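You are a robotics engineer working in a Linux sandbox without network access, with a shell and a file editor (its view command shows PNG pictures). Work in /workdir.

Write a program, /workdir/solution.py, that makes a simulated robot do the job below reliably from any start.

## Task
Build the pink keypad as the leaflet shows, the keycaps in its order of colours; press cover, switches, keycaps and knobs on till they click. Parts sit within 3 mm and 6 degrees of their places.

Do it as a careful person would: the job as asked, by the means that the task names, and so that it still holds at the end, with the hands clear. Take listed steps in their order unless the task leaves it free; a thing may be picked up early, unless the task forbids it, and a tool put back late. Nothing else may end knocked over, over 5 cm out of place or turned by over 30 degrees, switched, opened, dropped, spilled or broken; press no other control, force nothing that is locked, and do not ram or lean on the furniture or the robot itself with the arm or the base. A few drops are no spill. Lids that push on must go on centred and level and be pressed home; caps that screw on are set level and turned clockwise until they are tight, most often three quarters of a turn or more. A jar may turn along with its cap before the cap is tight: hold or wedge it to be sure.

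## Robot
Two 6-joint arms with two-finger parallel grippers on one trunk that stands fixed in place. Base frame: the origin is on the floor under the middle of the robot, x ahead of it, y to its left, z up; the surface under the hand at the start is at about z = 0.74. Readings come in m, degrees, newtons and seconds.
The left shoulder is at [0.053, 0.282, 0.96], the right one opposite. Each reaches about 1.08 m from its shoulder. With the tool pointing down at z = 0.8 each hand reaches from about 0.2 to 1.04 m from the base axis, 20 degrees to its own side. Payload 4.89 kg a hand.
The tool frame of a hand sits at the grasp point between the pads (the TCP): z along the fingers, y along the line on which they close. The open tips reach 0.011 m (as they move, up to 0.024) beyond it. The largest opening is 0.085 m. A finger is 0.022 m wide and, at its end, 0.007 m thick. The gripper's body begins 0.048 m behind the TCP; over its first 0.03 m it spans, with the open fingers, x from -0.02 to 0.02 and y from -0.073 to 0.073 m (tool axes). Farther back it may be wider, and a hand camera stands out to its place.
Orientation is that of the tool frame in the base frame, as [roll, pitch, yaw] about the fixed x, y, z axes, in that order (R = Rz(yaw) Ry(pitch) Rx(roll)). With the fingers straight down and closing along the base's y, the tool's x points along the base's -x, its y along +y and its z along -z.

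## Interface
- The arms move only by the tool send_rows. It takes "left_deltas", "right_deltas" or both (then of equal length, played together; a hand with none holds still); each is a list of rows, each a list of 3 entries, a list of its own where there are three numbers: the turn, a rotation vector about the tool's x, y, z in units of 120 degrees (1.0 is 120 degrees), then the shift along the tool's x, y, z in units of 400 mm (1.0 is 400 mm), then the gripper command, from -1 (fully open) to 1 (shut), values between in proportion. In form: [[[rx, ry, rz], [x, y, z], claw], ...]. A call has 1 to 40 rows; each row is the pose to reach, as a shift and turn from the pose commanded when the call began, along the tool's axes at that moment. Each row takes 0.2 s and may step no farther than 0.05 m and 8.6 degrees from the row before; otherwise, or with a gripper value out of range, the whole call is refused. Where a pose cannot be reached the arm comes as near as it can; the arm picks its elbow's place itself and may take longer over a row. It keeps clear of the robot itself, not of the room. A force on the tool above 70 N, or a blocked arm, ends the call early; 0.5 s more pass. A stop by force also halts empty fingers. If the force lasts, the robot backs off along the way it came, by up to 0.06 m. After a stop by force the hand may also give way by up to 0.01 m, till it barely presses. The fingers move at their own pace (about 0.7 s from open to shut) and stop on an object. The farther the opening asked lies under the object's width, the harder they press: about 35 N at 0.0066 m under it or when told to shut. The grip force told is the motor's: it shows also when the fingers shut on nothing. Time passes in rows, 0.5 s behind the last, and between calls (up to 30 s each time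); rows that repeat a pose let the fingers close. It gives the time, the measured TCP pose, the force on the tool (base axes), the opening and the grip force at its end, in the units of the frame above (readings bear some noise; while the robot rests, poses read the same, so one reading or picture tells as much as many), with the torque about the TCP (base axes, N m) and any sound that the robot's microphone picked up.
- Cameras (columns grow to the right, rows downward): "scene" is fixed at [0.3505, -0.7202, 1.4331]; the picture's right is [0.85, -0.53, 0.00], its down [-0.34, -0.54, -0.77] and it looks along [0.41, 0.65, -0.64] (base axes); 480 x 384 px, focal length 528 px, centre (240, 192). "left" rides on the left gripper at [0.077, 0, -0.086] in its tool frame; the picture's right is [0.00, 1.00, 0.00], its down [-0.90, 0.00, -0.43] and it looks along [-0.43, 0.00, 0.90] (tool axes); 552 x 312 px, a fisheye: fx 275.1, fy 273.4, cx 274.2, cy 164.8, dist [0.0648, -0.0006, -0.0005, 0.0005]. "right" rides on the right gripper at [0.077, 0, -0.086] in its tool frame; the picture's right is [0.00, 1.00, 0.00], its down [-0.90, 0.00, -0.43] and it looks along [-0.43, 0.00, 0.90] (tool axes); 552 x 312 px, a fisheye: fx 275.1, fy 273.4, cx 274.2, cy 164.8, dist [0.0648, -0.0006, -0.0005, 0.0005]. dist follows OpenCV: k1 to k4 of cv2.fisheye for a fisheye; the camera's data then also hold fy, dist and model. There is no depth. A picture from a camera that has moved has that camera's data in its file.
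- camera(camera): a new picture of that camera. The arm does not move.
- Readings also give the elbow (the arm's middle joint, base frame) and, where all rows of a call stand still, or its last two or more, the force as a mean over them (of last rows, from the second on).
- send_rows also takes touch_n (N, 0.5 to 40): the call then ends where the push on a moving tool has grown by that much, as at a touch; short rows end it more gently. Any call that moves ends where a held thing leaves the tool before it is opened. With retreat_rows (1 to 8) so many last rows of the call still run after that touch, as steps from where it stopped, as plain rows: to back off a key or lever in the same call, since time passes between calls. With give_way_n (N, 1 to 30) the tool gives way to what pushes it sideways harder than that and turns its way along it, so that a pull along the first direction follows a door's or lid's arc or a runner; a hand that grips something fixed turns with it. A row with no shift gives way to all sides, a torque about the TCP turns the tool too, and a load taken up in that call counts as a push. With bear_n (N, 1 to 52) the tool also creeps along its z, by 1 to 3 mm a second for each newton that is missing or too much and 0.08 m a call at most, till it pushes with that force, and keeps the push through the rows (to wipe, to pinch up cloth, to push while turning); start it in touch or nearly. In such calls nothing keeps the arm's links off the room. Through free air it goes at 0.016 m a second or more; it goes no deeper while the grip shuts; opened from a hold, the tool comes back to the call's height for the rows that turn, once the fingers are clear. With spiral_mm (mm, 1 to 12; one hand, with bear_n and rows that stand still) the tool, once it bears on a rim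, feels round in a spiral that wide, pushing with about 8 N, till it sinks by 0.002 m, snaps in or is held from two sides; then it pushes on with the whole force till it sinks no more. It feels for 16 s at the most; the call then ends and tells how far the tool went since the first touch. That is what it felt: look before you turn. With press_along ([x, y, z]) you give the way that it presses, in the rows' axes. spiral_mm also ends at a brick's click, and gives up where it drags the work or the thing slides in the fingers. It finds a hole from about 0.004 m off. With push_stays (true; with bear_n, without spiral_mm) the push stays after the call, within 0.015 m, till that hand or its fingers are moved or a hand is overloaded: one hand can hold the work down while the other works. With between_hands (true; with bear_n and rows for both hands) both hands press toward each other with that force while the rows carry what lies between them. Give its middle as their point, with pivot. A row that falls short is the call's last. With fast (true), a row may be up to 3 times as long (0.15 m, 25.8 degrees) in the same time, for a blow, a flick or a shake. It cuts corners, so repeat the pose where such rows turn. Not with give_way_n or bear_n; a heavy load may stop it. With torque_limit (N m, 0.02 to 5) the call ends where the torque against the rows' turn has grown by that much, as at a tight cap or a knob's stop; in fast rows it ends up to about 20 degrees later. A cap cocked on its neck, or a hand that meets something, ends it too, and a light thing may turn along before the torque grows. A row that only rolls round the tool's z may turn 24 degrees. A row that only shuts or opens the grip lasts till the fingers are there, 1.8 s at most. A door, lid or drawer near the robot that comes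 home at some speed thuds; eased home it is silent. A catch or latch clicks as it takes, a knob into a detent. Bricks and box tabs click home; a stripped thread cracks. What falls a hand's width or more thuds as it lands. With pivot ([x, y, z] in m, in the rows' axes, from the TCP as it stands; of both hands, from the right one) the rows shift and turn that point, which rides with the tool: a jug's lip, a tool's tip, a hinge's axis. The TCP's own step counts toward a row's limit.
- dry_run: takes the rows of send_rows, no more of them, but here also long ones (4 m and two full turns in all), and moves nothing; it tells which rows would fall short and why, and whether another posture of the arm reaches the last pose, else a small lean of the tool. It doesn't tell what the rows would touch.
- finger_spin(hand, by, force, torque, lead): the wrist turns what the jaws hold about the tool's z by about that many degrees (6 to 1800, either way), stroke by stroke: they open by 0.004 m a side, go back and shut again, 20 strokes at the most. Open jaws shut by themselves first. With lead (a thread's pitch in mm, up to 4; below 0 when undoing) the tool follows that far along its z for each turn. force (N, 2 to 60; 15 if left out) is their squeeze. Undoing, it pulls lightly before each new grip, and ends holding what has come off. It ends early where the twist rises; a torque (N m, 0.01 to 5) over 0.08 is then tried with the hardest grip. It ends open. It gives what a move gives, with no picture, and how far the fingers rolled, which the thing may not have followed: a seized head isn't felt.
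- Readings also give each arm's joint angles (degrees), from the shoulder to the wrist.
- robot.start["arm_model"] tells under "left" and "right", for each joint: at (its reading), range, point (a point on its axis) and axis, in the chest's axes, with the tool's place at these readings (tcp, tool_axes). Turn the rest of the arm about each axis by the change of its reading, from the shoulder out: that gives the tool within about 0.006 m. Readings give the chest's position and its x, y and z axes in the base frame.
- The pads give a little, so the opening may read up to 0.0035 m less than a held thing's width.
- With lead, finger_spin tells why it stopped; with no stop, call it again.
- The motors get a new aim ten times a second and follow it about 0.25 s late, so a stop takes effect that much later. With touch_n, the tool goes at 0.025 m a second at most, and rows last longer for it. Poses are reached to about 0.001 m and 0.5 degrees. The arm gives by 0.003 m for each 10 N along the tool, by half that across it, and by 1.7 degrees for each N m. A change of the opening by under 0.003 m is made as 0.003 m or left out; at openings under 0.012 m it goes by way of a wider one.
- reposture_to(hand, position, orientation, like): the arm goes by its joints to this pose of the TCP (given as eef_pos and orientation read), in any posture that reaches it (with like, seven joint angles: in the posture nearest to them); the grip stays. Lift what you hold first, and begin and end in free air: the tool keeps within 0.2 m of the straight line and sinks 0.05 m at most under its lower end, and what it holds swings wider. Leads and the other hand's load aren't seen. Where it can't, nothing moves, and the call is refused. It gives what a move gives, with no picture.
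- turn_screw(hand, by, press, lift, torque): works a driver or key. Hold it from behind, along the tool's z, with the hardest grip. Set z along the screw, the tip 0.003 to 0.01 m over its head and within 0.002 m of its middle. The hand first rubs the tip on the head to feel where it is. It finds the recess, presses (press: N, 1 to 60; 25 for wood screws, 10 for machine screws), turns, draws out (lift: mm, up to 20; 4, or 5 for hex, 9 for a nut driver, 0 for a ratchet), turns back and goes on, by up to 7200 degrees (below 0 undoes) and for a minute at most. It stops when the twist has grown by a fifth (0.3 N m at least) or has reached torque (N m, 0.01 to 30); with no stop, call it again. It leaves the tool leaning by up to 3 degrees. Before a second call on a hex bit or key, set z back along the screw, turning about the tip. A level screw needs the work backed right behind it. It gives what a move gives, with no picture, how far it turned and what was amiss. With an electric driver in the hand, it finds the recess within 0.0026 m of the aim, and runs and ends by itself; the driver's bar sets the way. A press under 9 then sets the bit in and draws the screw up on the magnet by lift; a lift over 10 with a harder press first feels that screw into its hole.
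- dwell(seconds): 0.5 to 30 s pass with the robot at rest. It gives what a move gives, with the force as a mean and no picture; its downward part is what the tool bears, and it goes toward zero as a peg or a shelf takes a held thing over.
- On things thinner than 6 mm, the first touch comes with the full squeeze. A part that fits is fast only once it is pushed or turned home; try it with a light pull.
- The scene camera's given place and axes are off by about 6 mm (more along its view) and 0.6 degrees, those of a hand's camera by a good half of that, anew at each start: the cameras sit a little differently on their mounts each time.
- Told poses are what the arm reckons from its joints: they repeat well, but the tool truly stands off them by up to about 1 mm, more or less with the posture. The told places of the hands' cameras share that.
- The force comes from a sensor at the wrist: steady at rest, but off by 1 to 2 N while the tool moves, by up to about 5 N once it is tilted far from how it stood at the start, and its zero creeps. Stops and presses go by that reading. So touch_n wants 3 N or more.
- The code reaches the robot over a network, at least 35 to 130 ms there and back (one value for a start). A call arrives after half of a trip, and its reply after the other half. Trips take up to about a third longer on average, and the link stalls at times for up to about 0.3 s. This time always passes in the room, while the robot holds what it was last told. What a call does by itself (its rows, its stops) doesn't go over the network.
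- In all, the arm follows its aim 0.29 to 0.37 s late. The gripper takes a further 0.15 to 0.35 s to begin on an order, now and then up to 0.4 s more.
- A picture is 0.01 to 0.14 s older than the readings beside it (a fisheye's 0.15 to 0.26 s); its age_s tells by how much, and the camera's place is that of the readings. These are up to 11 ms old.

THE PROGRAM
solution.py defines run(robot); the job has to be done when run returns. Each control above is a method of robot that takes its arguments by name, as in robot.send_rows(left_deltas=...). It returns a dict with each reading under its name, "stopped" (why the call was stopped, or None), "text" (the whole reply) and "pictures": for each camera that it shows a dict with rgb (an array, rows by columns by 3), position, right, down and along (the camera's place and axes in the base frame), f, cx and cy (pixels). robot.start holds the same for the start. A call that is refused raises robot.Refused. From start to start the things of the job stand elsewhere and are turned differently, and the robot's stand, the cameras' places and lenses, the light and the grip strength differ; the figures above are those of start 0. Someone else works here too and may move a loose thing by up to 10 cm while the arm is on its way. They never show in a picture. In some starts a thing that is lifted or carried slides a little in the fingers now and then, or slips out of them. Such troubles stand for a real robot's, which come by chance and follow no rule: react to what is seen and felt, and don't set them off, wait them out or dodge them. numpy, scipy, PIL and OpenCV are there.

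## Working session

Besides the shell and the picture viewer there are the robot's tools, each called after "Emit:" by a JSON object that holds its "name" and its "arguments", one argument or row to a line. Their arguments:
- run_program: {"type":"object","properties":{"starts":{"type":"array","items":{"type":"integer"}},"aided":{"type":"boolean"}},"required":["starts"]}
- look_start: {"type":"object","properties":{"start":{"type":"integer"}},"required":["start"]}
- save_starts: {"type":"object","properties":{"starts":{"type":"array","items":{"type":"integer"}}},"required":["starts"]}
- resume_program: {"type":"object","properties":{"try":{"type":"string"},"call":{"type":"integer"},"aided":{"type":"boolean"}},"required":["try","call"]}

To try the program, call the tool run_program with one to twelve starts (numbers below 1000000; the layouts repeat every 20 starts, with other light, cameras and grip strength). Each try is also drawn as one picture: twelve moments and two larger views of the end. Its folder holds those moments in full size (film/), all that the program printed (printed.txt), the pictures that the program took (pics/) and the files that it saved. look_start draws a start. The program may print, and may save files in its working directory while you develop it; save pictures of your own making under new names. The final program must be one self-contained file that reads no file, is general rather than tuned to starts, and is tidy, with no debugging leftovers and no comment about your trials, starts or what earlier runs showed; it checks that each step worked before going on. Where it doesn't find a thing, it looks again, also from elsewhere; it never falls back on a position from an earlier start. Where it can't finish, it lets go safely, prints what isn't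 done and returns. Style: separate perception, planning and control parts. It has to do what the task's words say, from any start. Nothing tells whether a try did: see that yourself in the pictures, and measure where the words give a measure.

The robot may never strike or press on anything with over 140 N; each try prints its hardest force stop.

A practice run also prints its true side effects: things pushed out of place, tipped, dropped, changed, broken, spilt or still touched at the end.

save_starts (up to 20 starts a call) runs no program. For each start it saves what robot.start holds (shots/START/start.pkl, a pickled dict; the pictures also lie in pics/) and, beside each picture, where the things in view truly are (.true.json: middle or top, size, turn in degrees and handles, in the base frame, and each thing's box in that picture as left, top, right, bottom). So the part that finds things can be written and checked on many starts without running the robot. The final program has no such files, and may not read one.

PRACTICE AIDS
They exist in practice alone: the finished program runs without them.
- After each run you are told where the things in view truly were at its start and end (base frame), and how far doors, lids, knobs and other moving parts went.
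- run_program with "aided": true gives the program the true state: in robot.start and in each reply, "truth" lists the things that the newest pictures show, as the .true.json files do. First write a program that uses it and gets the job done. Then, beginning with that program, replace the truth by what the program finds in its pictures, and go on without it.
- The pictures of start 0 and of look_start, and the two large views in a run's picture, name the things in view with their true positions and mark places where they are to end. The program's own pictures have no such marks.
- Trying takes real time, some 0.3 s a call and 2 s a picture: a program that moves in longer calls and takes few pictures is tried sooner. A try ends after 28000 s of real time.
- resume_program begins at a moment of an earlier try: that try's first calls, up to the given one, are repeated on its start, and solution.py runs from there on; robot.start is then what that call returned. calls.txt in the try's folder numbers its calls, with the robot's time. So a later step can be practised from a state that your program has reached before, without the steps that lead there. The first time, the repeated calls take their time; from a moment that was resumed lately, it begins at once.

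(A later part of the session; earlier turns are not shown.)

```bash
cd /workdir; cat src/50_find.py src/52_fallen.py src/55_leaflet.py
```

```text
# ---------------------------------------------------------------------------------------------
# Perception: finding things
# ---------------------------------------------------------------------------------------------

WORK_AREA = ((240, 1120), (-560, 480))
WEAKEST_SIGHTING = 0.2


@cache
def kernel_of(region, reach, cell, yaw):
    steps = np.arange(-int(reach / cell), int(reach / cell) + 1) * cell
    local = apply(turn(z=-yaw), grid(steps, steps, 0))
    kernel = region(local[..., 0], local[..., 1]).astype(np.float32)
    return kernel / kernel.sum()


def sightings(view, part, table):
    """Where the view seems to show the part lying on the table: (score, pose), best first."""
    cell = 4.0 if part.long else 2.0 if part.period == 180 else 1.5
    points = grid(*(np.arange(low, high, 10) for low, high in WORK_AREA), table + part.face)
    shown = points[view.chart(points) != UNSEEN]
    if not len(shown):
        return []
    xs, ys = (np.arange(low - 10, high + 10, cell) for low, high in zip(shown.min(0)[:2], shown.max(0)))
    points = grid(xs, ys, table + part.face)
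    labels = view.chart(points)
    masks = [np.isin(labels, sign[0]).astype(np.float32) for sign in part.signs]
    reach = max(19, np.hypot(part.size[0] + 8, part.size[1] + 8))
    best, best_yaw = np.zeros(labels.shape, np.float32), np.zeros(labels.shape)
    for yaw in np.arange(0, 180, 5 if part.long else 12) if part.period == 180 else (0,):
        score = np.ones_like(best)
        for mask, (_, region, against, towards) in zip(masks, part.signs):
            share = cv2.filter2D(mask, -1, kernel_of(region, reach, cell, yaw), borderType=cv2.BORDER_CONSTANT)
            score *= ((share - against) / (towards - against)).clip(0, 1)
            if score.max() < WEAKEST_SIGHTING:
                break
        score = cv2.GaussianBlur(score, (0, 0), 0.6)
        best_yaw[score > best] = yaw
        best = np.maximum(best, score)
    sight = points - place(view.camera)
    best *= (-sight[..., 2] / norm(sight, axis=-1)) ** 0.2
    found = []
    while best.max() > WEAKEST_SIGHTING and len(found) < 12:
        i, j = np.unravel_index(best.argmax(), best.shape)
        found.append((float(best[i, j]), flat(xs[i], ys[j], table, best_yaw[i, j])))
        cv2.circle(best, (int(j), int(i)), int((part.size[0] + 6) / cell), 0, -1)
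    return found


def candidates(views, part, table):
    """The sightings of all views, merged: (score, pose), best first."""
    seen = sorted((s for view in views for s in sightings(view, part, table)), key=lambda s: -s[0])
    merged = []
    for score, where in seen:
        if all(apart(where, other) > part.size[0] + 6 for _, other in merged):
            merged.append((score, where))
    return merged


def fit_lying(views, part, guess, slack=4.0):
    """Fit a part that lies flat near the guess; one whose signs show no turn is tried at several."""
    swing = {0: 0, 90: 12, 180: 4 if part.long else 10}[part.period]
    fits = [fit_edges(views, part.edges, guess @ turn(z=yaw), (slack, slack, 0, 0, 0, swing),
                      (9, 9, 0.5, 0.2, 0.2, 20 if swing else 0.01))
            for yaw in ((0, 22.5, 45, 67.5) if part.period == 90 else (0,))]
    return max(fits, key=lambda fit: fit.quality)


def fit_resting(views, part, guess):
    """Fit a long part that may lie flat or rest on other things."""
    fits = []
    for roll, pitch in ((0, 0), (0, 5), (0, -5), (10, 0), (-10, 0), (22, 0), (-22, 0)):
        rise = np.sin(np.radians([abs(pitch), abs(roll)])) @ part.size[:2]
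        fits.append(fit_edges(views, part.edges, guess @ shift(z=rise + 2) @ turn(roll, pitch),
                              (8, 8, 8, 7, 4, 4), (20, 20, 20, 20, 20, 20)))
        if fits[-1].quality > 0.9:
            break
    return max(fits, key=lambda fit: fit.quality)


def mark_contrast(views, frame, mark):
    """How much brighter the mark's points are than their like after a half turn of the frame."""
    means = []
    for points in (apply(frame, mark), apply(frame @ turn(z=180), mark)):
        pixels = [view.project(points) for view in views]
        seen = np.concatenate([view.sample(view.tones, where)[view.sample(view.clear(), where) > 0, 2]
                               for view, where in zip(views, pixels)])
        means.append(seen.mean() if len(seen) else 0.0)
    return means[0] - means[1]


def first_estimate(views, part, guess):
    """The pose of a part that the survey's views show near the guess."""
    if part is not BOARD:
        fit = fit_lying(views, part, guess, 6)
        return fit.pose if fit.quality > 0.3 else guess
    fit = fit_resting(views, part, guess)
    turned = mark_contrast(views, fit.pose, SOCKET) < 0
    return refit(views, part, fit.pose @ turn(z=180 * turned)).pose


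def refit(views, part, guess):
    """Fit a part whose pose is known to a few millimetres; only a long one may have left the level."""
    if part.long:
        return fit_edges(views, part.edges, guess, (4, 4, 3, 3, 1.5, 2), (9, 9, 3, 3, 3, 9))
    swing = 4 if part.period else 0
    return fit_edges(views, part.edges, guess, (3, 3, 0, 0, 0, swing), (9, 9, 0.2, 0.2, 0.2, 5 * swing + 0.01))


def close_estimate(view, part, guess, table):
    """The pose of the part in a view from close above the guess, or None."""
    if part.long:
        fit = refit([view], part, guess)
        return fit.pose if fit.quality > 0.5 else None
    near = [where for _, where in sightings(view, part, table) if apart(where, guess) < 15]
    if not near:
        return None
    fit = fit_lying([view], part, near[0])
    rival = {KNOB: KEYCAPS['white'], KEYCAPS['white']: KNOB}.get(part)
    if fit.quality < 0.4 or rival and fit_lying([view], rival, near[0]).quality > fit.quality:
        return None
    return flat(*place(fit.pose), yaw_of(fit.pose))


def fit_laid(views, part, seat):
    """Fit a part that was laid into its seat. Also returns how far its worst corner is from there."""
    fit = fit_edges(views, part.edges, seat, (5, 5, 4, 6, 3, 4), (9, 9, 3, 3, 3, 9))
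    corners = part.corners * (1, 1, 0)
    return fit, norm(apply(fit.pose, corners) - apply(seat, corners), axis=1).max()


def shows(views, part, where):
    """Whether a round part shows at this pose, by its outline and its colour."""
    top = apply(where, grid(range(-4, 5, 2), range(-4, 5, 2), part.size[2]))
    coloured = max(np.isin(view.chart(top), part.signs[0][0]).mean() for view in views)
    fit = refit(views, part, where)
    return coloured > 0.5 and fit.quality > 0.3 and apart(fit.pose, where) < 2.5


def fit_held(view, part, held):
    """Fit the part in the fingers; the pose is in the tool's frame."""
    spread, doubt = (((3, 3, 3, 3, 3, 3), (3, 3, 3, 3, 3, 3)) if part.long
                     else ((3, 1, 0, 0, 0, 0), (3, 0.5, 0.1, 0.1, 0.1, 0.1)))
    fit = fit_edges([view], part.edges, view.tool @ held, spread, doubt, held=True)
    return replace(fit, pose=inv(view.tool) @ fit.pose)


def calibrate(views, part, guess):
    """Find the camera's place on the tool from views of one part, and return the part's pose.
    None if the views disagree."""
    mount, where = views[0].mount, guess

    def misses(x, pairs):
        camera, frame = CAMERA_DRAWN @ twist(x[:6]), guess @ twist(x[6:])
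        return [view.project(apply(frame, fit.points), view.tool @ camera) - pixels for view, fit, pixels in pairs]

    x = np.zeros(12)
    for slack in (11, 4, 2):
        fits = [fit_edges([view], part.edges, where, slack * np.array([1, 1, 0.7, 0, 0, 0.4]), (9, 9, 9, 1, 1, 9))
                for view in views]
        pairs = [(view, fit, view.project(apply(fit.pose, fit.points)))
                 for view, fit in zip(views, fits) if fit.quality > 0.4 and len(fit.points) > 40]
        if len(pairs) < 4:
            return None
        x = least_squares(lambda x: np.r_[np.vstack(misses(x, pairs)).ravel(), x[:6] / (4, 4, 4, 0.5, 0.5, 0.5)],
                          x, loss='cauchy', f_scale=slack / 3).x
        mount.camera, where = CAMERA_DRAWN @ twist(x[:6]), guess @ twist(x[6:])
    agreeing = sum(np.median(norm(miss, axis=1)) < 1.5 for miss in misses(x, pairs))
    if agreeing < 0.75 * len(views):
        mount.camera = CAMERA_DRAWN.copy()
        return None
    mount.doubt = 2
    return where



# ---------------------------------------------------------------------------------------------
# Perception: small parts that have fallen and may lie any way up
# ---------------------------------------------------------------------------------------------

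BEARINGS = circle(1, 0, count=16)[:, :2]


class Clues:
    """What one view says about each pixel: its colour, whether that is the part's, and whether
    it looks like the part's mark, which is the switch's red stem or the dark hole in a foot."""

    def __init__(self, view, part):
        def share(labels):
            return cv2.GaussianBlur(np.isin(view.labels, labels).astype(np.float32), (0, 0), 1)

        self.view, self.part = view, part
        light = view.tones[..., 2]
        hole = (cv2.morphologyEx(light, cv2.MORPH_BLACKHAT, np.ones((13, 13), np.uint8)) / 0.25).clip(0, 1)
        self.mark = share(RED) if part is SWITCH else cv2.GaussianBlur(hole, (0, 0), 1)
        self.image = np.dstack([np.log(view.smooth + 25), share(part.labels) * view.clear()])

    def outline(self, frames):
        """Points on the outline of the part at each of these poses, their weights and the outline's middle."""
        pixels = self.view.project(np.einsum('nij,mj->nmi', frames[:, :3, :3], self.part.hull) + frames[:, None, :3, 3])
        corners = np.take_along_axis(pixels, (pixels @ BEARINGS.T).argmax(1)[..., None], 1)
        sides = np.roll(corners, -1, 1) - corners
        points = np.hstack([corners + share * sides for share in (0.17, 0.5, 0.83)])
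        weights = np.tile(norm(sides, axis=2), 3)
        return points, weights / weights.sum(1, keepdims=True), corners.mean(1, keepdims=True)

    def score(self, frames, gap):
        """How well each pose's outline parts the part's colour, gap inside it, from something else gap outside."""
        points, weights, middle = self.outline(frames)
        core, inside, outside = (View.sample(self.image, middle + scale * (points - middle), cv2.INTER_LINEAR)
                                 for scale in (0.5, 1 - gap, 1 + gap))
        contrast = norm((inside - outside)[..., :3], axis=2)
        edge = contrast / (contrast + 0.15) * (0.4 + 0.6 * inside[..., 3]) * (1 - 0.4 * outside[..., 3])
        score = (edge * weights).sum(1) * (0.3 + 0.7 * (core[..., 3] * weights).sum(1))
        if self.part.mark:
            height, facing, steepest = self.part.mark
            mark = frames[:, :3, 3] + height * frames[:, :3, 2]
            sight = place(self.view.camera) - mark
            shown = facing * (sight * frames[:, :3, 2]).sum(1) / norm(sight, axis=1) > steepest
            score *= 1 + 0.4 * shown * (View.sample(self.mark, self.view.project(mark), cv2.INTER_LINEAR) - 0.35)
        return score


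def resting(part, states):
    """Poses for rows of: x and y of the part's middle, the height of its lowest point, yaw, tilt and spin."""
    rotations = Rotation.from_euler('ZXZ', states[:, 3:], degrees=True).as_matrix()
    frames = np.tile(np.eye(4), (len(states), 1, 1))
    frames[:, :3, :3] = rotations
    frames[:, :2, 3] = states[:, :2] - rotations[:, :2, 2] * part.size[2] / 2
    frames[:, 2, 3] = states[:, 2] - (rotations[:, 2] @ np.vstack([part.hull, apply(shift(z=part.size[2]), drum(2.6, 0))]).T).min(1)
    return frames


def fit_fallen(views, part, spots, loose=False):
    """The best pose of a part that rests near one of these points, in one of its usual ways or, if loose, anyhow."""
    clues = [Clues(view, part) for view in views]
    random = np.random.default_rng(0)
    count = max(6000, 12 * len(spots))
    states = np.column_stack([spots[np.arange(count) % len(spots)], random.uniform(0, 360, count),
                              random.choice(part.rests, count), np.zeros(count)])
    scatter = np.array([3, 3, 3 * loose, 25, 20 * loose, 20 * loose])
    for gap, share, kept in ((0.3, 1, 300), (0.25, 0.6, 150), (0.2, 0.4, 100), (0.15, 0.25, 50), (0.12, 0.12, 30), (0.12, 0, 1)):
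        scores = np.concatenate([np.mean([clue.score(frames, gap) for clue in clues], axis=0)
                                 for frames in np.array_split(resting(part, states), len(states) // 2000 + 1)])
        best = states[np.argsort(-scores)[:kept]]
        children = best.repeat(10, 0) + random.normal(size=(10 * kept, 6)) * scatter * share
        children[::5, 4] = random.choice(part.rests, 2 * kept)
        states = np.vstack([best, children])
    return Fit(resting(part, best)[0], scores.max())


# ---------------------------------------------------------------------------------------------
# Perception: the leaflet
# ---------------------------------------------------------------------------------------------

def colour_dots(view):
    """The small, strongly coloured spots on paper: their pixels and their colours."""
    vivid = (norm(view.tones[..., :2], axis=2) > 0.3) & (view.clear() > 0)
    paper = cv2.blur((view.labels == WHITE).astype(np.float32), (41, 41)) > 0.2
    pixels, colours = [], []
    for colour in COLOURS[1:]:
        mask = (vivid & paper & (view.labels == LABEL_OF[colour])).astype(np.uint8)
        _, _, stats, middles = cv2.connectedComponentsWithStats(cv2.erode(mask, np.ones((2, 2), np.uint8)))
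        dots = middles[1:][(stats[1:, 4] >= 5) & (stats[1:, 2:4].max(1) < 25)] - 0.5
        pixels += list(dots)
        colours += [colour] * len(dots)
    return np.array(pixels), colours


def keycap_rows(view):
    """Every way to read a row of dots as six keycaps: the colours, the first one's pixel, the pitch."""
    pixels, colours = colour_dots(view)
    for first, last in itertools.permutations(pixels, 2):
        for before, gaps in ((0, 5), (0, 4), (1, 4)):
            pitch = (last - first) / gaps
            slots = first + (np.arange(6)[:, None] - before) * pitch
            distances = norm(slots[:, None] - pixels, axis=2)
            row = tuple(colours[d.argmin()] if d.min() < 0.3 * norm(pitch) else 'white' for d in distances)
            if 6 < norm(pitch) < 30 and len(set(row)) == 6:
                yield row, slots[0], pitch


def read_order(views):
    """The keycaps' colours from the end with the black tab on; None if the views leave it in doubt."""
    votes = Counter()
    for view in views:
        light = (view.smooth.max(2) + 1) * view.clear()
        for row, first, pitch in keycap_rows(view):
            spots = grid(-0.93 + np.array([-1.3, -0.2, 0.2, 1.3]), np.linspace(0.8, 1.5, 8), 0)[..., :2]
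            seen = view.sample(light, first + spots @ [pitch, pitch[::-1] * [-1, 1]])
            if seen.all():
                votes[row] += max(0, 0.7 - (seen[1:3].max(0) / seen[[0, 3]].min(0)).min())
    (row, best), (_, second) = (votes.most_common(2) + [(None, 0)] * 2)[:2]
    return row if best > 0.25 + 3 * second else None


class Terrain:
    """How much room there is on the table, and where the leaflets stand, which lean back from their feet."""
    CELL = 5
    SLOPE = 2.3

    def __init__(self, views, table):
        self.table = table
        xs, self.ys = (np.arange(low, high, self.CELL) for low, high in WORK_AREA)
        self.points = grid(xs, self.ys, table)
        bare = np.any([view.chart(self.points, slant=68) == TABLE for view in views], axis=0)
        _, regions = cv2.connectedComponents(np.uint8(bare), connectivity=4)
        bare = regions == np.bincount(regions[bare]).argmax()
        block = np.ones((150 // self.CELL + 1, 70 // self.CELL + 1), np.uint8)
        standing = (cv2.morphologyEx(np.uint8(~bare), cv2.MORPH_OPEN, block) > 0) & (bare.cumsum(0) > 20)
        standing[-1] = True
        self.feet = xs[standing.argmax(0)]
        self.free = bare
        for view in views:
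            self.note(view)

    def note(self, view):
        self.free &= view.chart(self.points, slant=42) <= TABLE

    @property
    def room(self):
        return self.CELL * cv2.distanceTransform(np.uint8(self.free), cv2.DIST_L2, 5)

    def foot(self, y, width):
        """The nearest x at which something tall stands within width of these y."""
        return np.interp(y, self.ys, minimum_filter1d(self.feet, 2 * width // self.CELL + 1))

    def intrusion(self, points):
        """How far these points reach into the room that is left to the leaflets."""
        x, y, z = np.reshape(points, (-1, 3)).T
        depth = x + 12 - self.foot(y, 12) - (z - self.table) / self.SLOPE
        return max(0.0, (depth * (z < self.table + 300)).max())


def taken(views, points):
    """For each point, whether none of the views looks through it onto the bare table."""
    points = np.reshape(points, (1, -1, 3))
    return ~np.any([view.chart(points, slant=75) == TABLE for view in views], axis=0)[0]
```

```bash
cd /workdir; cat src/60_plan.py src/70_arm.py
```

```text
# ---------------------------------------------------------------------------------------------
# Planning: the steps of the leaflet
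# ---------------------------------------------------------------------------------------------

@dataclass(frozen=True, eq=False)
class Step:
    part: Part
    seat: np.ndarray            # its pose in the case's frame
    width: float                # across the grip
    tips: float                 # height of the fingertips over its foot
    entry: float                # how far over its seat it can catch on a rim
    force: float = 0.0          # the push that clicks it home; 0 if it is only laid in
    shows: np.ndarray = None    # its edges that help to measure the keypad afterwards


CLICK_TRAVEL = 1.3


def steps_for(colours):
    return ([Step(BATTERY, shift(z=4.2), 18, 4.5, 5.0),
             Step(BOARD, shift(z=16.2), 12, 2.5, 4.0, shows=BOARD_EDGES),
             Step(COVER, shift(z=11.8), 52, 2.5, 3.0, 26, COVER_RIM)]
            + [Step(SWITCH, shift(x, 0, 18), 14.4, 5.6, 5.0, 13, SEATED_SWITCH) for x in KEY_PLACES]
            + [Step(KEYCAPS[colour], shift(x, 0, 30), 18, 2.5, 3.5, 15, KEYCAP_EDGES)
               for colour, x in zip(colours, KEY_PLACES)]
            + [Step(KNOB, shift(x, 0, 27), 20, 4.5, 9.5, 20, KNOB_EDGES) for x in KNOB_PLACES])


def keypad_after(done):
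    """The keypad as a part, as it looks once these steps are done."""
    if len(done) < 2:
        return CASE
    edges = [CASE_SHELL, moved(done[:3][-1].shows, done[:3][-1].seat)]
    if len(done) > 2:
        tops = {x: moved(KEY_HOLE if x in KEY_PLACES else KNOB_HOLE, done[2].seat @ shift(x))
                for x in KEY_PLACES + KNOB_PLACES}
        tops.update({round(step.seat[0, 3]): moved(step.shows, step.seat) for step in done[3:]})
        edges = [edges[1], *tops.values()]
    return replace(CASE, edges=np.vstack(edges), signs=FILLED_CASE_SIGNS, face=20)


# ---------------------------------------------------------------------------------------------
# Planning: poses and ways of the right hand
# ---------------------------------------------------------------------------------------------

DOWN = turn(y=180)
SHOULDER = np.array([60, -420, 960])
WRIST = (0, 0, -242)
REACH = 912
CLEARANCE = 52

HAND = np.vstack([box_corners((-11, 11), (-28, 28), (24,)), box_corners((-20, 20), (-68, 0, 68), (-48,)),
                  box_corners((50, 105), (-35, 35), (-65, -110)), box_corners((-55, 0, 55), (-55, 0, 55), (-160,))])

SURVEY = ((500, -360, -10), (660, -360, -10), (780, -360, 0), (760, -120, 0), (640, -120, -10),
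          (480, -120, -10), (480, 120, -10), (640, 120, -10), (720, 100, 5))
CALIBRATION = ((80, 0, 190), (80, -25, 210), (0, 22, 210), (0, 0, 210), (0, 0, 160), (0, -25, 190),
               (-80, -25, 210), (-80, 0, 190))


def hand_at(x, y, z, yaw=0.0, lean=0.0):
    """The fingers point down, or by lean degrees ahead; at yaw 0 the camera is on the robot's side."""
    return flat(x, y, z, yaw) @ turn(y=-lean) @ DOWN


def heading(tool):
    return yaw_of(tool @ DOWN)


def ahead(tool, forward, left=0.0):
    """The pose shifted on the level, away from its camera's side and across."""
    return shift(*apply(turn(z=heading(tool)), (forward, left, 0))) @ tool


def watching(point, yaw, lean, distance):
    """The pose whose camera has the point in the middle of its picture."""
    tool = hand_at(0, 0, 0, yaw, lean)
    return shift(*(point - apply(tool @ CAMERA_DRAWN, (0, 0, distance)))) @ tool


def wrist_turn(tool):
    """The heading of the arm, and the tool's against it."""
    x, y, _ = apply(tool, WRIST) - SHOULDER
    pan = np.degrees(np.arctan2(y, x) - np.arcsin(min(1, 133 / np.hypot(x, y))))
    return pan, wrap(heading(tool) - pan)


def strain(tool, terrain, load=None):
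    """0 for a pose that the arm reaches and that keeps clear of the leaflets, else how far it is from that."""
    points = HAND if load is None else np.vstack([HAND, load])
    return (max(0, norm(apply(tool, WRIST) - SHOULDER) - REACH) + max(0, abs(wrist_turn(tool)[1]) - 165)
            + terrain.intrusion(apply(tool, points)))


def lifted(tool, table, load=None):
    """The pose raised till the hand and its load pass over all that lies on the table."""
    points = HAND if load is None else np.vstack([HAND, load])
    return shift(z=max(0, table + CLEARANCE - apply(tool, points)[:, 2].min())) @ tool


def line(start, goal, stride=45.0):
    """Poses from start to goal, turning the way round that the wrist allows."""
    yaws = [sum(wrist_turn(tool)) for tool in (start, goal)]
    first, last = (turn(z=-yaw) @ pose(rotation=tool[:3, :3]) for yaw, tool in zip(yaws, (start, goal)))
    swing, way = rotation_vector(inv(first) @ last), place(goal) - place(start)
    count = int(max(norm(way) / stride, (abs(yaws[1] - yaws[0]) + norm(swing)) / 8)) + 1
    return [shift(*place(start) + way * share) @ turn(z=np.interp(share, (0, 1), yaws)) @ first @ turn(*swing * share)
            for share in np.arange(1, count + 1) / count]


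def route(start, goal, terrain, load=None):
    """Poses that lead up from start, round the leaflets and down to goal."""
    ends = [lifted(tool, terrain.table, load) for tool in (start, goal)]
    routes = []
    for back in range(0, 400, 50):
        limit = max(start[0, 3], goal[0, 3]) - back
        corners = [start, ends[0], *(shift(x=min(0, limit - end[0, 3])) @ end for end in ends), ends[1], goal]
        poses = [tool for a, b in zip(corners, corners[1:]) if not np.allclose(a, b, atol=1e-3) for tool in line(a, b)]
        halves = [tool for a, b in zip([start] + poses, poses) for tool in line(a, b, 15)]
        routes.append((round(max((strain(tool, terrain, load) for tool in halves), default=0)), back, poses))
        if routes[-1][0] == 0:
            break
    return min(routes)[2] or [goal]


def lookout(tool, terrain, load=None):
    """Where to look from at what lies under this pose: as nearly from straight above as there is room for."""
    high = lifted(tool, terrain.table, load)
    high = shift(z=max(0, terrain.table + 150 - (high @ CAMERA_DRAWN)[2, 3])) @ high
    return min((ahead(high, forward) for forward in (45, 30, 15, 0, -15)),
               key=lambda option: round(strain(option, terrain, load)))


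def overhead(keypad, table, load=None):
    """Two poses from which the keypad shows from above, from either end."""
    return [lifted(keypad @ hand_at(x, y, 110, yaw), table, load) for x, y, yaw in ((20, -15, 0), (-20, 15, 180))]


def grips(step, where):
    """The ways to take a part: the tool's pose, and the lean that calls for setting it down and taking it anew."""
    part, reach = step.part, fingertip(step.width)
    if part is BOARD:
        return [(where @ hand_at(x, 0, step.tips + reach, yaw), 0) for x in KNOB_PLACES for yaw in (-90, 90)]
    options = []
    for yaw in np.arange(0, 360, part.period or 15):
        options.append((where @ hand_at(0, 0, step.tips + reach, yaw), 0))
        for lean in () if part.long else (12, -12, 24, -24, 34, -34):
            tips = flat(0, 0, 2 + 11 * np.sin(np.radians(abs(lean))), yaw) @ hand_at(0.2 * lean, 0, 0, lean=lean)
            options.append((where @ tips @ shift(z=-reach), lean))
    return options


def best_grip(step, where, views, terrain, near):
    """The grip with room for the fingers and the least strain; of equals, the one turned most like near."""
    half, tip = step.width / 2, fingertip(step.width)
    fingers = box_corners(np.arange(-12, 13, 3), np.outer((-1, 1), half + np.arange(3, 17, 2)).ravel(), (tip - 3,))
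    camera = box_corners((70, 85, 100), (-25, 0, 25), (-70,))

    def cost(option):
        tool, lean = option
        look = lookout(tool, terrain)
        crowded = 0.0 if step.part is BOARD else taken(views, apply(tool, fingers)).mean()
        if lean > 20:
            crowded += 0.2 * taken(views, apply(tool, camera)).mean()
        return (150 * crowded + 3 * max(strain(tool, terrain), strain(look, terrain)) - 0.05 * apart(look, tool)
                + (8 + 0.3 * abs(lean)) * bool(lean) + 0.01 * abs(wrap(heading(tool) - heading(near)))
                - 0.2 * tool[2, 3] * (step.part is BOARD))

    return min(grips(step, where), key=cost)


def in_fingers(step, seen):
    """The part's pose in the tool's frame once the pads have centred it and turned it square."""
    lean = np.degrees(np.arctan2(seen[0, 2], -seen[2, 2]))
    if step.part.long:
        square = DOWN @ turn(z=90 * round(yaw_of(DOWN @ seen) / 90))
        return shift(seen[0, 3], KNOB_PLACES[1] * round(seen[1, 3] / KNOB_PLACES[1]), seen[2, 3]) @ square
    return shift(seen[0, 3], 0, seen[2, 3]) @ turn(y=-lean) @ DOWN


def best_seating(step, keypad, held, terrain):
    """The part's pose in the case's frame; of two like ones, that which shows the camera more of the keypad."""
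    load = apply(held, step.part.corners)

    def cost(seat):
        tool = keypad @ seat @ inv(held)
        look = lookout(tool, terrain, load)
        return (3 * max(strain(tool, terrain, load), strain(look, terrain, load)) - 0.2 * apart(look, tool)
                + 0.05 * apart(tool @ CAMERA_DRAWN, keypad))

    return min((step.seat @ turn(z=yaw) for yaw in ((0,) if step.part.long else (0, 180))), key=cost)


def free_spot(part, terrain, near):
    """A place with room for the part, close to near but well within reach and away from the leaflets."""
    x, y, _ = np.moveaxis(terrain.points, -1, 0)
    shortfall = ((part.size[0] + 40 - terrain.room).clip(0) + (x + 170 - terrain.foot(y, 100)).clip(0)
                 + (abs(np.hypot(x - SHOULDER[0], y - SHOULDER[1]) - 600) - 170).clip(0))
    cost = 20 * shortfall + np.hypot(x - near[0, 3], y - near[1, 3])
    return terrain.points[np.unravel_index(cost.argmin(), cost.shape)]


# ---------------------------------------------------------------------------------------------
# Control
# ---------------------------------------------------------------------------------------------

GIVE = 0.5                      # mm by which the arm yields for each newton


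class Mishap(Exception):
    """Something went wrong that another try may mend."""


class Stuck(Exception):
    """The job can't go on."""


class Arm:
    """One arm with its gripper and camera. aim follows the pose that the robot was last told."""

    def __init__(self, robot, side):
        self.robot, self.side, self.reply = robot, side, robot.start
        self.aim, self.claw, self.mount = self.tool, -1.0, Mount()
        self.load = None
        self.clicked = False

    @property
    def tool(self):
        rotation = Rotation.from_euler('xyz', self.reply[self.side + '_orientation'], degrees=True)
        return pose(1000 * np.array(self.reply[self.side + '_eef_pos']), rotation.as_matrix())

    @property
    def opening(self):
        return 1000 * self.reply[self.side + '_grip_width']

    def listen(self, reply):
        self.clicked |= any(text.startswith('heard') and 'snap' in text for text in reply['text'].splitlines())
        return reply

    def look(self):
        picture = self.listen(self.robot.camera(camera=self.side))['pictures'][self.side]
        return View(picture, self.tool, self.opening, self.mount, self.load)

    def send(self, poses, **options):
        steps = [inv(self.aim) @ tool for tool in poses]
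        rows = [[(rotation_vector(step) / 120).tolist(), (place(step) / 400).tolist(), self.claw] for step in steps]
        try:
            self.reply = self.listen(self.robot.send_rows(**{self.side + '_deltas': rows}, **options))
        except self.robot.Refused as refusal:
            raise Mishap(f'a move was refused: {refusal}') from refusal
        self.aim = self.tool if self.reply['stopped'] else poses[-1]
        if self.load is not None and self.opening < 6:
            self.load = None
            raise Mishap('it slipped out of the fingers')

    def follow(self, poses, rest=3):
        """Move through free air, and rest for so many rows at the end."""
        poses = list(poses) + [poses[-1]] * rest
        while poses:
            steps = [inv(self.aim) @ tool for tool in poses[:40]]
            within = [norm(place(step)) < 395 and norm(rotation_vector(step)) < 118 for step in steps]
            count = (within + [False]).index(False)
            self.send(poses[:count])
            poses = poses[count:]
            if self.reply['stopped']:
                raise Mishap('the arm was stopped: ' + self.reply['stopped'])
        error = inv(self.aim) @ self.tool
        if norm(place(error)) > 12:
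            raise Mishap('the arm fell short')
        if rest:
            share = 1.0 if norm(place(error)) > 1.5 else 0.5
            self.aim = self.aim @ twist(share * np.r_[place(error), rotation_vector(error)])

    def move(self, goal, rest=3):
        self.follow(line(self.aim, goal), rest)

    def settle(self, goal):
        """Come down to the goal, again if the arm stops beside it; very short moves are not followed well."""
        for _ in range(4):
            self.follow(line(self.aim, shift(z=6) @ goal) + [shift(z=6) @ goal, goal], 2)
            if apart(self.tool, goal) < 0.3 and abs(wrap(heading(self.tool) - heading(goal))) < 0.15:
                return

    def touch(self, goal, force=4.0, stride=1.5):
        """Move straight towards the goal till the push has grown by force. True if it did."""
        start, way = self.aim, place(goal) - place(self.aim)
        self.send(line(start, goal, max(stride, norm(way) / 39)), touch_n=force)
        if self.reply['stopped']:
            self.aim = shift(*way * ((place(self.tool) - place(start)) @ way) / (way @ way)) @ start
        return bool(self.reply['stopped'])

    def feel(self):
        """Circle on a rim till the load sinks in, then ease off."""
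        self.send([self.aim] * 3, bear_n=8, spiral_mm=2.5)
        self.aim = shift(*-GIVE * np.array(self.reply[self.side + '_ft_force'])) @ self.tool
        self.send([self.tool] * 2)

    def push(self, force):
        """From a light touch, push down with this force and ease off again."""
        start = self.aim
        if not self.touch(shift(z=-4 - GIVE * force) @ start, force):
            self.move(shift(z=self.tool[2, 3] - start[2, 3]) @ start, rest=0)

    def set_opening(self, opening):
        self.claw = float(np.clip(1 - 2 * opening / 85, -1, 1))

    def shut(self):
        self.set_opening(0)
        self.send([self.aim] * 3)

    def release(self, opening):
        self.load = None
        self.set_opening(opening)
        self.send([self.aim] * 2)
```

```bash
cd /workdir; cat src/80_job.py
```

```text
# ---------------------------------------------------------------------------------------------
# The job
# ---------------------------------------------------------------------------------------------

TABLE_HEIGHT = 740.0
TRIES = 6
LEEWAY = 1.3                    # how much higher than planned a part that is in may seem to be


class Builder:
    def __init__(self, robot):
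        self.arm, self.other_arm = Arm(robot, 'right'), Arm(robot, 'left')
        self.table = TABLE_HEIGHT
        self.terrain, self.views, self.places, self.surveys = None, [], {}, 0
        self.keypad, self.cover = None, None
        self.steps, self.done = [], []
        self.holding, self.held = None, None

    def build(self):
        self.other_arm.move(hand_at(400, 500, 1050), rest=0)
        self.survey()
        self.calibrate()
        self.find_keypad()
        self.steps = steps_for(self.read_leaflet())
        for step in self.steps:
            self.carry_out(step)

    def carry_out(self, step):
        for attempt in range(TRIES):
            try:
                if attempt:
                    self.let_go()
                if step.part is COVER:
                    self.tell_ends(step, next(later for later in self.steps if later.part is KEYCAPS['yellow']))
                self.fetch(step)
                self.install(step)
                self.done.append(step)
                return
            except Mishap as mishap:
                print(f'{step.part.name}: {mishap}')
        raise Stuck(f'the {step.part.name} would not go in')

    def let_go(self):
        """Rise clear of everything, and lay down whatever is in the fingers."""
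        self.arm.move(lifted(self.arm.aim, self.table, self.arm.load), rest=0)
        if self.arm.load is not None:
            self.set_down()

    def finish(self):
        for _ in range(TRIES):
            with suppress(Mishap):
                self.let_go()
                self.arm.move(shift(z=max(0, self.table + 220 - self.arm.aim[2, 3])) @ self.arm.aim)
                return

    # Looking

    def travel(self, goal, rest=3):
        self.arm.follow(route(self.arm.aim, goal, self.terrain, self.arm.load), rest)

    def look_from(self, tool):
        self.travel(tool)
        return self.arm.look()

    def survey(self):
        """Picture the whole table, each time from somewhat other places."""
        aside = (0, 35, -35)[self.surveys % 3]
        self.surveys += 1
        self.views, self.places = [], {}
        if self.arm.load is None:
            self.arm.set_opening(85)
        for x, y, lean in SURVEY:
            tool = hand_at(x - abs(aside), y + aside, self.table + 245, lean=lean)
            (self.travel if self.terrain else self.arm.move)(tool)
            self.views.append(self.arm.look())
        self.terrain = Terrain(self.views, self.table)

    def calibrate(self):
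        for _ in range(3):
            for _, where in candidates(self.views, COVER, self.table)[:1]:
                poses = [lifted(watching(place(where) + (0, 0, 10), *pose_), self.table) for pose_ in CALIBRATION]
                views = [self.look_from(tool) for tool in poses if strain(tool, self.terrain) == 0]
                if calibrate(views, COVER, where) is not None:
                    self.terrain = Terrain(self.views, self.table)
                    return
            self.survey()
        raise Stuck('the camera could not be checked against the cover')

    def find_keypad(self):
        """Find the case, with whatever is built into it, and tell its ends apart by the black tab."""
        part = keypad_after(self.done)
        for _ in range(3):
            fits = [fit_lying(self.views, part, where, 8) for _, where in candidates(self.views, part, self.table)[:3]]
            if fits:
                guess = max(fits, key=lambda fit: fit.quality).pose
                views = [self.look_from(tool) for tool in overhead(guess, self.table, self.arm.load)]
                fit = fit_edges(views, part.edges, guess, (4, 4, 2, 0, 0, 2), (9, 9, 3, 0.1, 0.1, 9))
                contrast = mark_contrast(views, fit.pose, TAB)
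                if fit.quality > 0.4 and abs(contrast) > 0.2:
                    self.keypad = flat(*place(fit.pose), yaw_of(fit.pose) + 180 * (contrast > 0))
                    self.table = self.terrain.table = fit.pose[2, 3]
                    return
            self.survey()
        raise Stuck('the case was not found')

    def read_leaflet(self):
        views = []
        self.arm.set_opening(85)
        for aside in (-90, -30, -150, 30, -60, -120, 0, 90):
            y = self.keypad[1, 3] + aside
            tool = hand_at(self.terrain.foot(y, 100) - 70, y, self.table + 115, lean=38)
            views.append(self.look_from(tool))
            order = read_order(views)
            if order:
                return order
        raise Stuck('the leaflet could not be read')

    def measure_keypad(self, views, edges=None):
        """Bring the keypad's pose up to date. False if it isn't about where it was."""
        edges = keypad_after(self.done).edges if edges is None else edges
        fit = fit_edges(views, edges, self.keypad, (4, 4, 0, 0, 0, 2), (9, 9, 0.3, 0.05, 0.05, 9))
        if fit.quality < 0.4 or len(fit.points) < 20:
            return False
        self.keypad = flat(*place(fit.pose), yaw_of(fit.pose))
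        return True

    # Fetching

    def likely_places(self, part):
        """Yields where the part may lie, and surveys the table anew when these places run out."""
        for again in range(3):
            if again:
                self.survey()
            if part not in self.places:
                weakest = 0.25 if part.long else 0.5 if again else 0.72
                self.places[part] = [where for score, where in candidates(self.views, part, self.table)
                                     if score > weakest and not self.is_keypad(where)]
            while self.places[part]:
                yield self.places[part].pop(0)

    def is_keypad(self, where):
        x, y, _ = place(inv(self.keypad) @ where)
        return abs(x) < 110 and abs(y) < 32

    def fetch(self, step):
        for _ in range(3):
            for where in self.likely_places(step.part):
                found = self.approach(step, where)
                if found:
                    break
            else:
                raise Stuck(f'no {step.part.name} was found')
            where, tool, lean = found
            self.grasp(step, where, tool, 2.0 if lean else 1.0)
            if not lean:
                return
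            self.set_down()
        raise Mishap('it could not be gripped upright')

    def approach(self, step, where):
        """Measure the part from above and bring the open fingers over it.
        Returns its pose, the grip and the grip's lean; None if it isn't there."""
        part, arm = step.part, self.arm
        where = first_estimate(self.views, part, where)
        if part is COVER:
            where = where @ turn(z=180 * (abs(wrap(yaw_of(where) - yaw_of(self.cover))) > 90))
        tool, lean = best_grip(step, where, self.views, self.terrain, arm.aim)
        arm.set_opening(step.width + 11)
        for _ in range(5):
            if max(strain(tool, self.terrain), strain(lookout(tool, self.terrain), self.terrain)) > 6:
                return None
            view = self.look_from(lookout(tool, self.terrain))
            where = close_estimate(view, part, where, self.table)
            if where is None:
                return None
            planned, (tool, lean) = tool, best_grip(step, where, [view], self.terrain, tool)
            if apart(planned, tool) > 6 or norm(rotation_vector(inv(planned) @ tool)) > 20:
                continue
            self.travel(lifted(tool, self.table), rest=0)
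            arm.move(shift(z=24) @ tool)
            check = refit([arm.look()], part, where)
            if check.quality > 0.3 and apart(check.pose, where) < 2:
                return where, tool, lean
        return None

    def grasp(self, step, where, tool, leeway):
        arm = self.arm
        if arm.touch(tool, 5, stride=4) and norm(place(arm.tool) - place(tool)) > 2:
            raise Mishap('the fingers met something')
        arm.shut()
        if abs(arm.opening - step.width) > leeway:
            arm.release(step.width + 11)
            raise Mishap('the fingers did not close on it')
        self.holding, self.held = step, in_fingers(step, inv(arm.tool) @ where)
        arm.load = apply(self.held, step.part.corners)
        for places in self.places.values():
            places[:] = [other for other in places if apart(other, where) > 12]
        arm.move(lifted(arm.aim, self.table, arm.load))
        self.check_hold(step, arm.look())

    def check_hold(self, step, view):
        fit = fit_held(view, step.part, self.held)
        if step.part is COVER and fit.quality > 0.5:
            self.held = fit.pose
            self.arm.load = apply(self.held, step.part.corners)

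    def set_down(self):
        """Lay the held part on a free spot, to be taken anew from there."""
        arm, step = self.arm, self.holding
        where = None
        for _ in range(4):
            seen, where = where, flat(*free_spot(step.part, self.terrain, arm.aim if where is None else where),
                                      yaw_of(arm.aim @ self.held))
            tool = where @ inv(self.held)
            if seen is not None and apart(seen, where) < 20:
                break
            self.terrain.note(self.look_from(lookout(tool, self.terrain, arm.load)))
        self.travel(shift(z=15) @ tool, rest=0)
        arm.touch(shift(z=-4) @ tool)
        arm.release(step.width + 11)
        arm.move(lifted(arm.aim, self.table), rest=0)
        self.places.setdefault(step.part, []).insert(0, where)

    # Telling the cover's ends apart

    def tell_ends(self, cover, keycap):
        """Find out which way round the cover lies. Its ends look alike, but a keycap catches only
        over its own hole; so one is tried there from both ends, gently and far short of its click."""
        trial = replace(keycap, seat=inv(cover.seat) @ keycap.seat)
        self.fetch(keycap)
        for where in self.likely_places(COVER):
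            where = first_estimate(self.views, COVER, where)
            fitting = [way for way in (where, where @ turn(z=180)) if self.catches(trial, way)]
            if len(fitting) == 1:
                self.cover = fitting[0]
                self.places[COVER].insert(0, self.cover)
                self.set_down()
                return
        raise Mishap('its ends could not be told apart')

    def catches(self, trial, cover):
        arm = self.arm
        seat = best_seating(trial, cover, self.held, self.terrain)
        above = lifted(cover @ seat @ inv(self.held), self.table, arm.load)
        fit = refit([self.look_from(lookout(above, self.terrain, arm.load))], COVER, cover)
        if fit.quality < 0.5:
            return False
        goal = flat(*place(fit.pose)[:2], self.table, yaw_of(fit.pose)) @ seat @ inv(self.held)
        self.travel(shift(z=20) @ goal, rest=0)
        arm.settle(shift(z=4) @ goal)
        caught = arm.touch(shift(z=-3) @ goal, 3, stride=0.5) and self.height_over(goal) < CLICK_TRAVEL + LEEWAY
        arm.move(lifted(arm.aim, self.table, arm.load), rest=0)
        return caught

    # Installing

    def install(self, step):
        arm = self.arm
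        seat = self.line_up(step)
        goal = self.keypad @ seat @ inv(self.held)
        highest = 2.6 if step.force else 2.1
        arm.clicked = False
        arm.touch(shift(z=-4) @ goal)
        if not arm.clicked and self.height_over(goal) > highest:
            arm.feel()
        if not arm.clicked and self.height_over(goal) > highest:
            raise Mishap('it did not go in')
        where = arm.tool @ self.held
        if step.force:
            arm.push(step.force)
        arm.release(step.width + 7)
        arm.move(lifted(arm.aim, self.table), rest=0)
        if not step.force:
            self.check_laid(step, seat)
        elif not arm.clicked and not self.press(step, where):
            self.take_back(step, where)
            raise Mishap('it did not click')

    def press(self, step, where):
        """Press on the part's top with shut fingers. True if it clicks."""
        arm = self.arm
        top = apply(where, (0, 0, step.part.size[2] + fingertip(0)))
        tool = hand_at(*top, heading(arm.aim))
        arm.shut()
        self.travel(shift(z=5) @ tool, rest=0)
        if arm.touch(shift(z=-6) @ tool):
            arm.push(1.5 * step.force)
        arm.move(lifted(arm.aim, self.table), rest=0)
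        return arm.clicked

    def check_laid(self, step, seat):
        views = [self.look_from(tool) for tool in overhead(self.keypad, self.table)]
        self.measure_keypad(views, CASE_SHELL)
        fit, error = fit_laid(views, step.part, self.keypad @ seat)
        if fit.quality < 0.4:
            raise Mishap('it is not in the case')
        if error > 5:
            self.take_back(step, fit.pose)
            raise Mishap('it was not lying in its seat')

    def take_back(self, step, where):
        tool = where @ inv(self.held)
        self.arm.set_opening(step.width + 7)
        self.travel(shift(z=24) @ tool)
        self.grasp(step, where, tool, 1.0)

    def height_over(self, goal):
        return self.arm.tool[2, 3] - goal[2, 3]

    def line_up(self, step):
        """Measure the keypad and bring the held part just over its seat, which is returned."""
        arm = self.arm
        for _ in range(3):
            seat = best_seating(step, self.keypad, self.held, self.terrain)
            above = lifted(self.keypad @ seat @ inv(self.held), self.table, arm.load)
            poses = ([ahead(above, 0, left) for left in (62, -62)] if step.part is COVER
                     else [lookout(above, self.terrain, arm.load)])
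            views = [self.look_from(tool) for tool in poses]
            if self.measure_keypad(views):
                self.check_hold(step, views[-1])
                hover = shift(z=step.entry + 7)
                self.travel(lifted(self.keypad @ seat @ inv(self.held), self.table, arm.load), rest=0)
                arm.move(hover @ self.keypad @ seat @ inv(self.held))
                view = arm.look()
                self.check_hold(step, view)
                if self.measure_keypad(views + [view]):
                    arm.settle(hover @ self.keypad @ seat @ inv(self.held))
                    return seat
            self.survey()
            self.find_keypad()
        raise Mishap('the keypad would not stay in place')

    def inspect(self):
        """Look the finished keypad over; returns the steps whose parts don't show in their places."""
        self.arm.set_opening(85)
        views = [self.look_from(tool) for tool in overhead(self.keypad, self.table)]
        self.measure_keypad(views)
        return [step for step in self.steps if step.part.period == 0 and not shows(views, step.part, self.keypad @ step.seat)]


def run(robot):
    builder = Builder(robot)
    try:
        builder.build()
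        for step in builder.inspect():
            print(f'The {step.part.name} does not show in its place.')
    except (Stuck, Mishap) as trouble:
        left = [step.part.name for step in builder.steps[len(builder.done):]] or ['everything']
        print(f'Stopped because {trouble}. Not done: {", ".join(left)}.')
    builder.finish()
```

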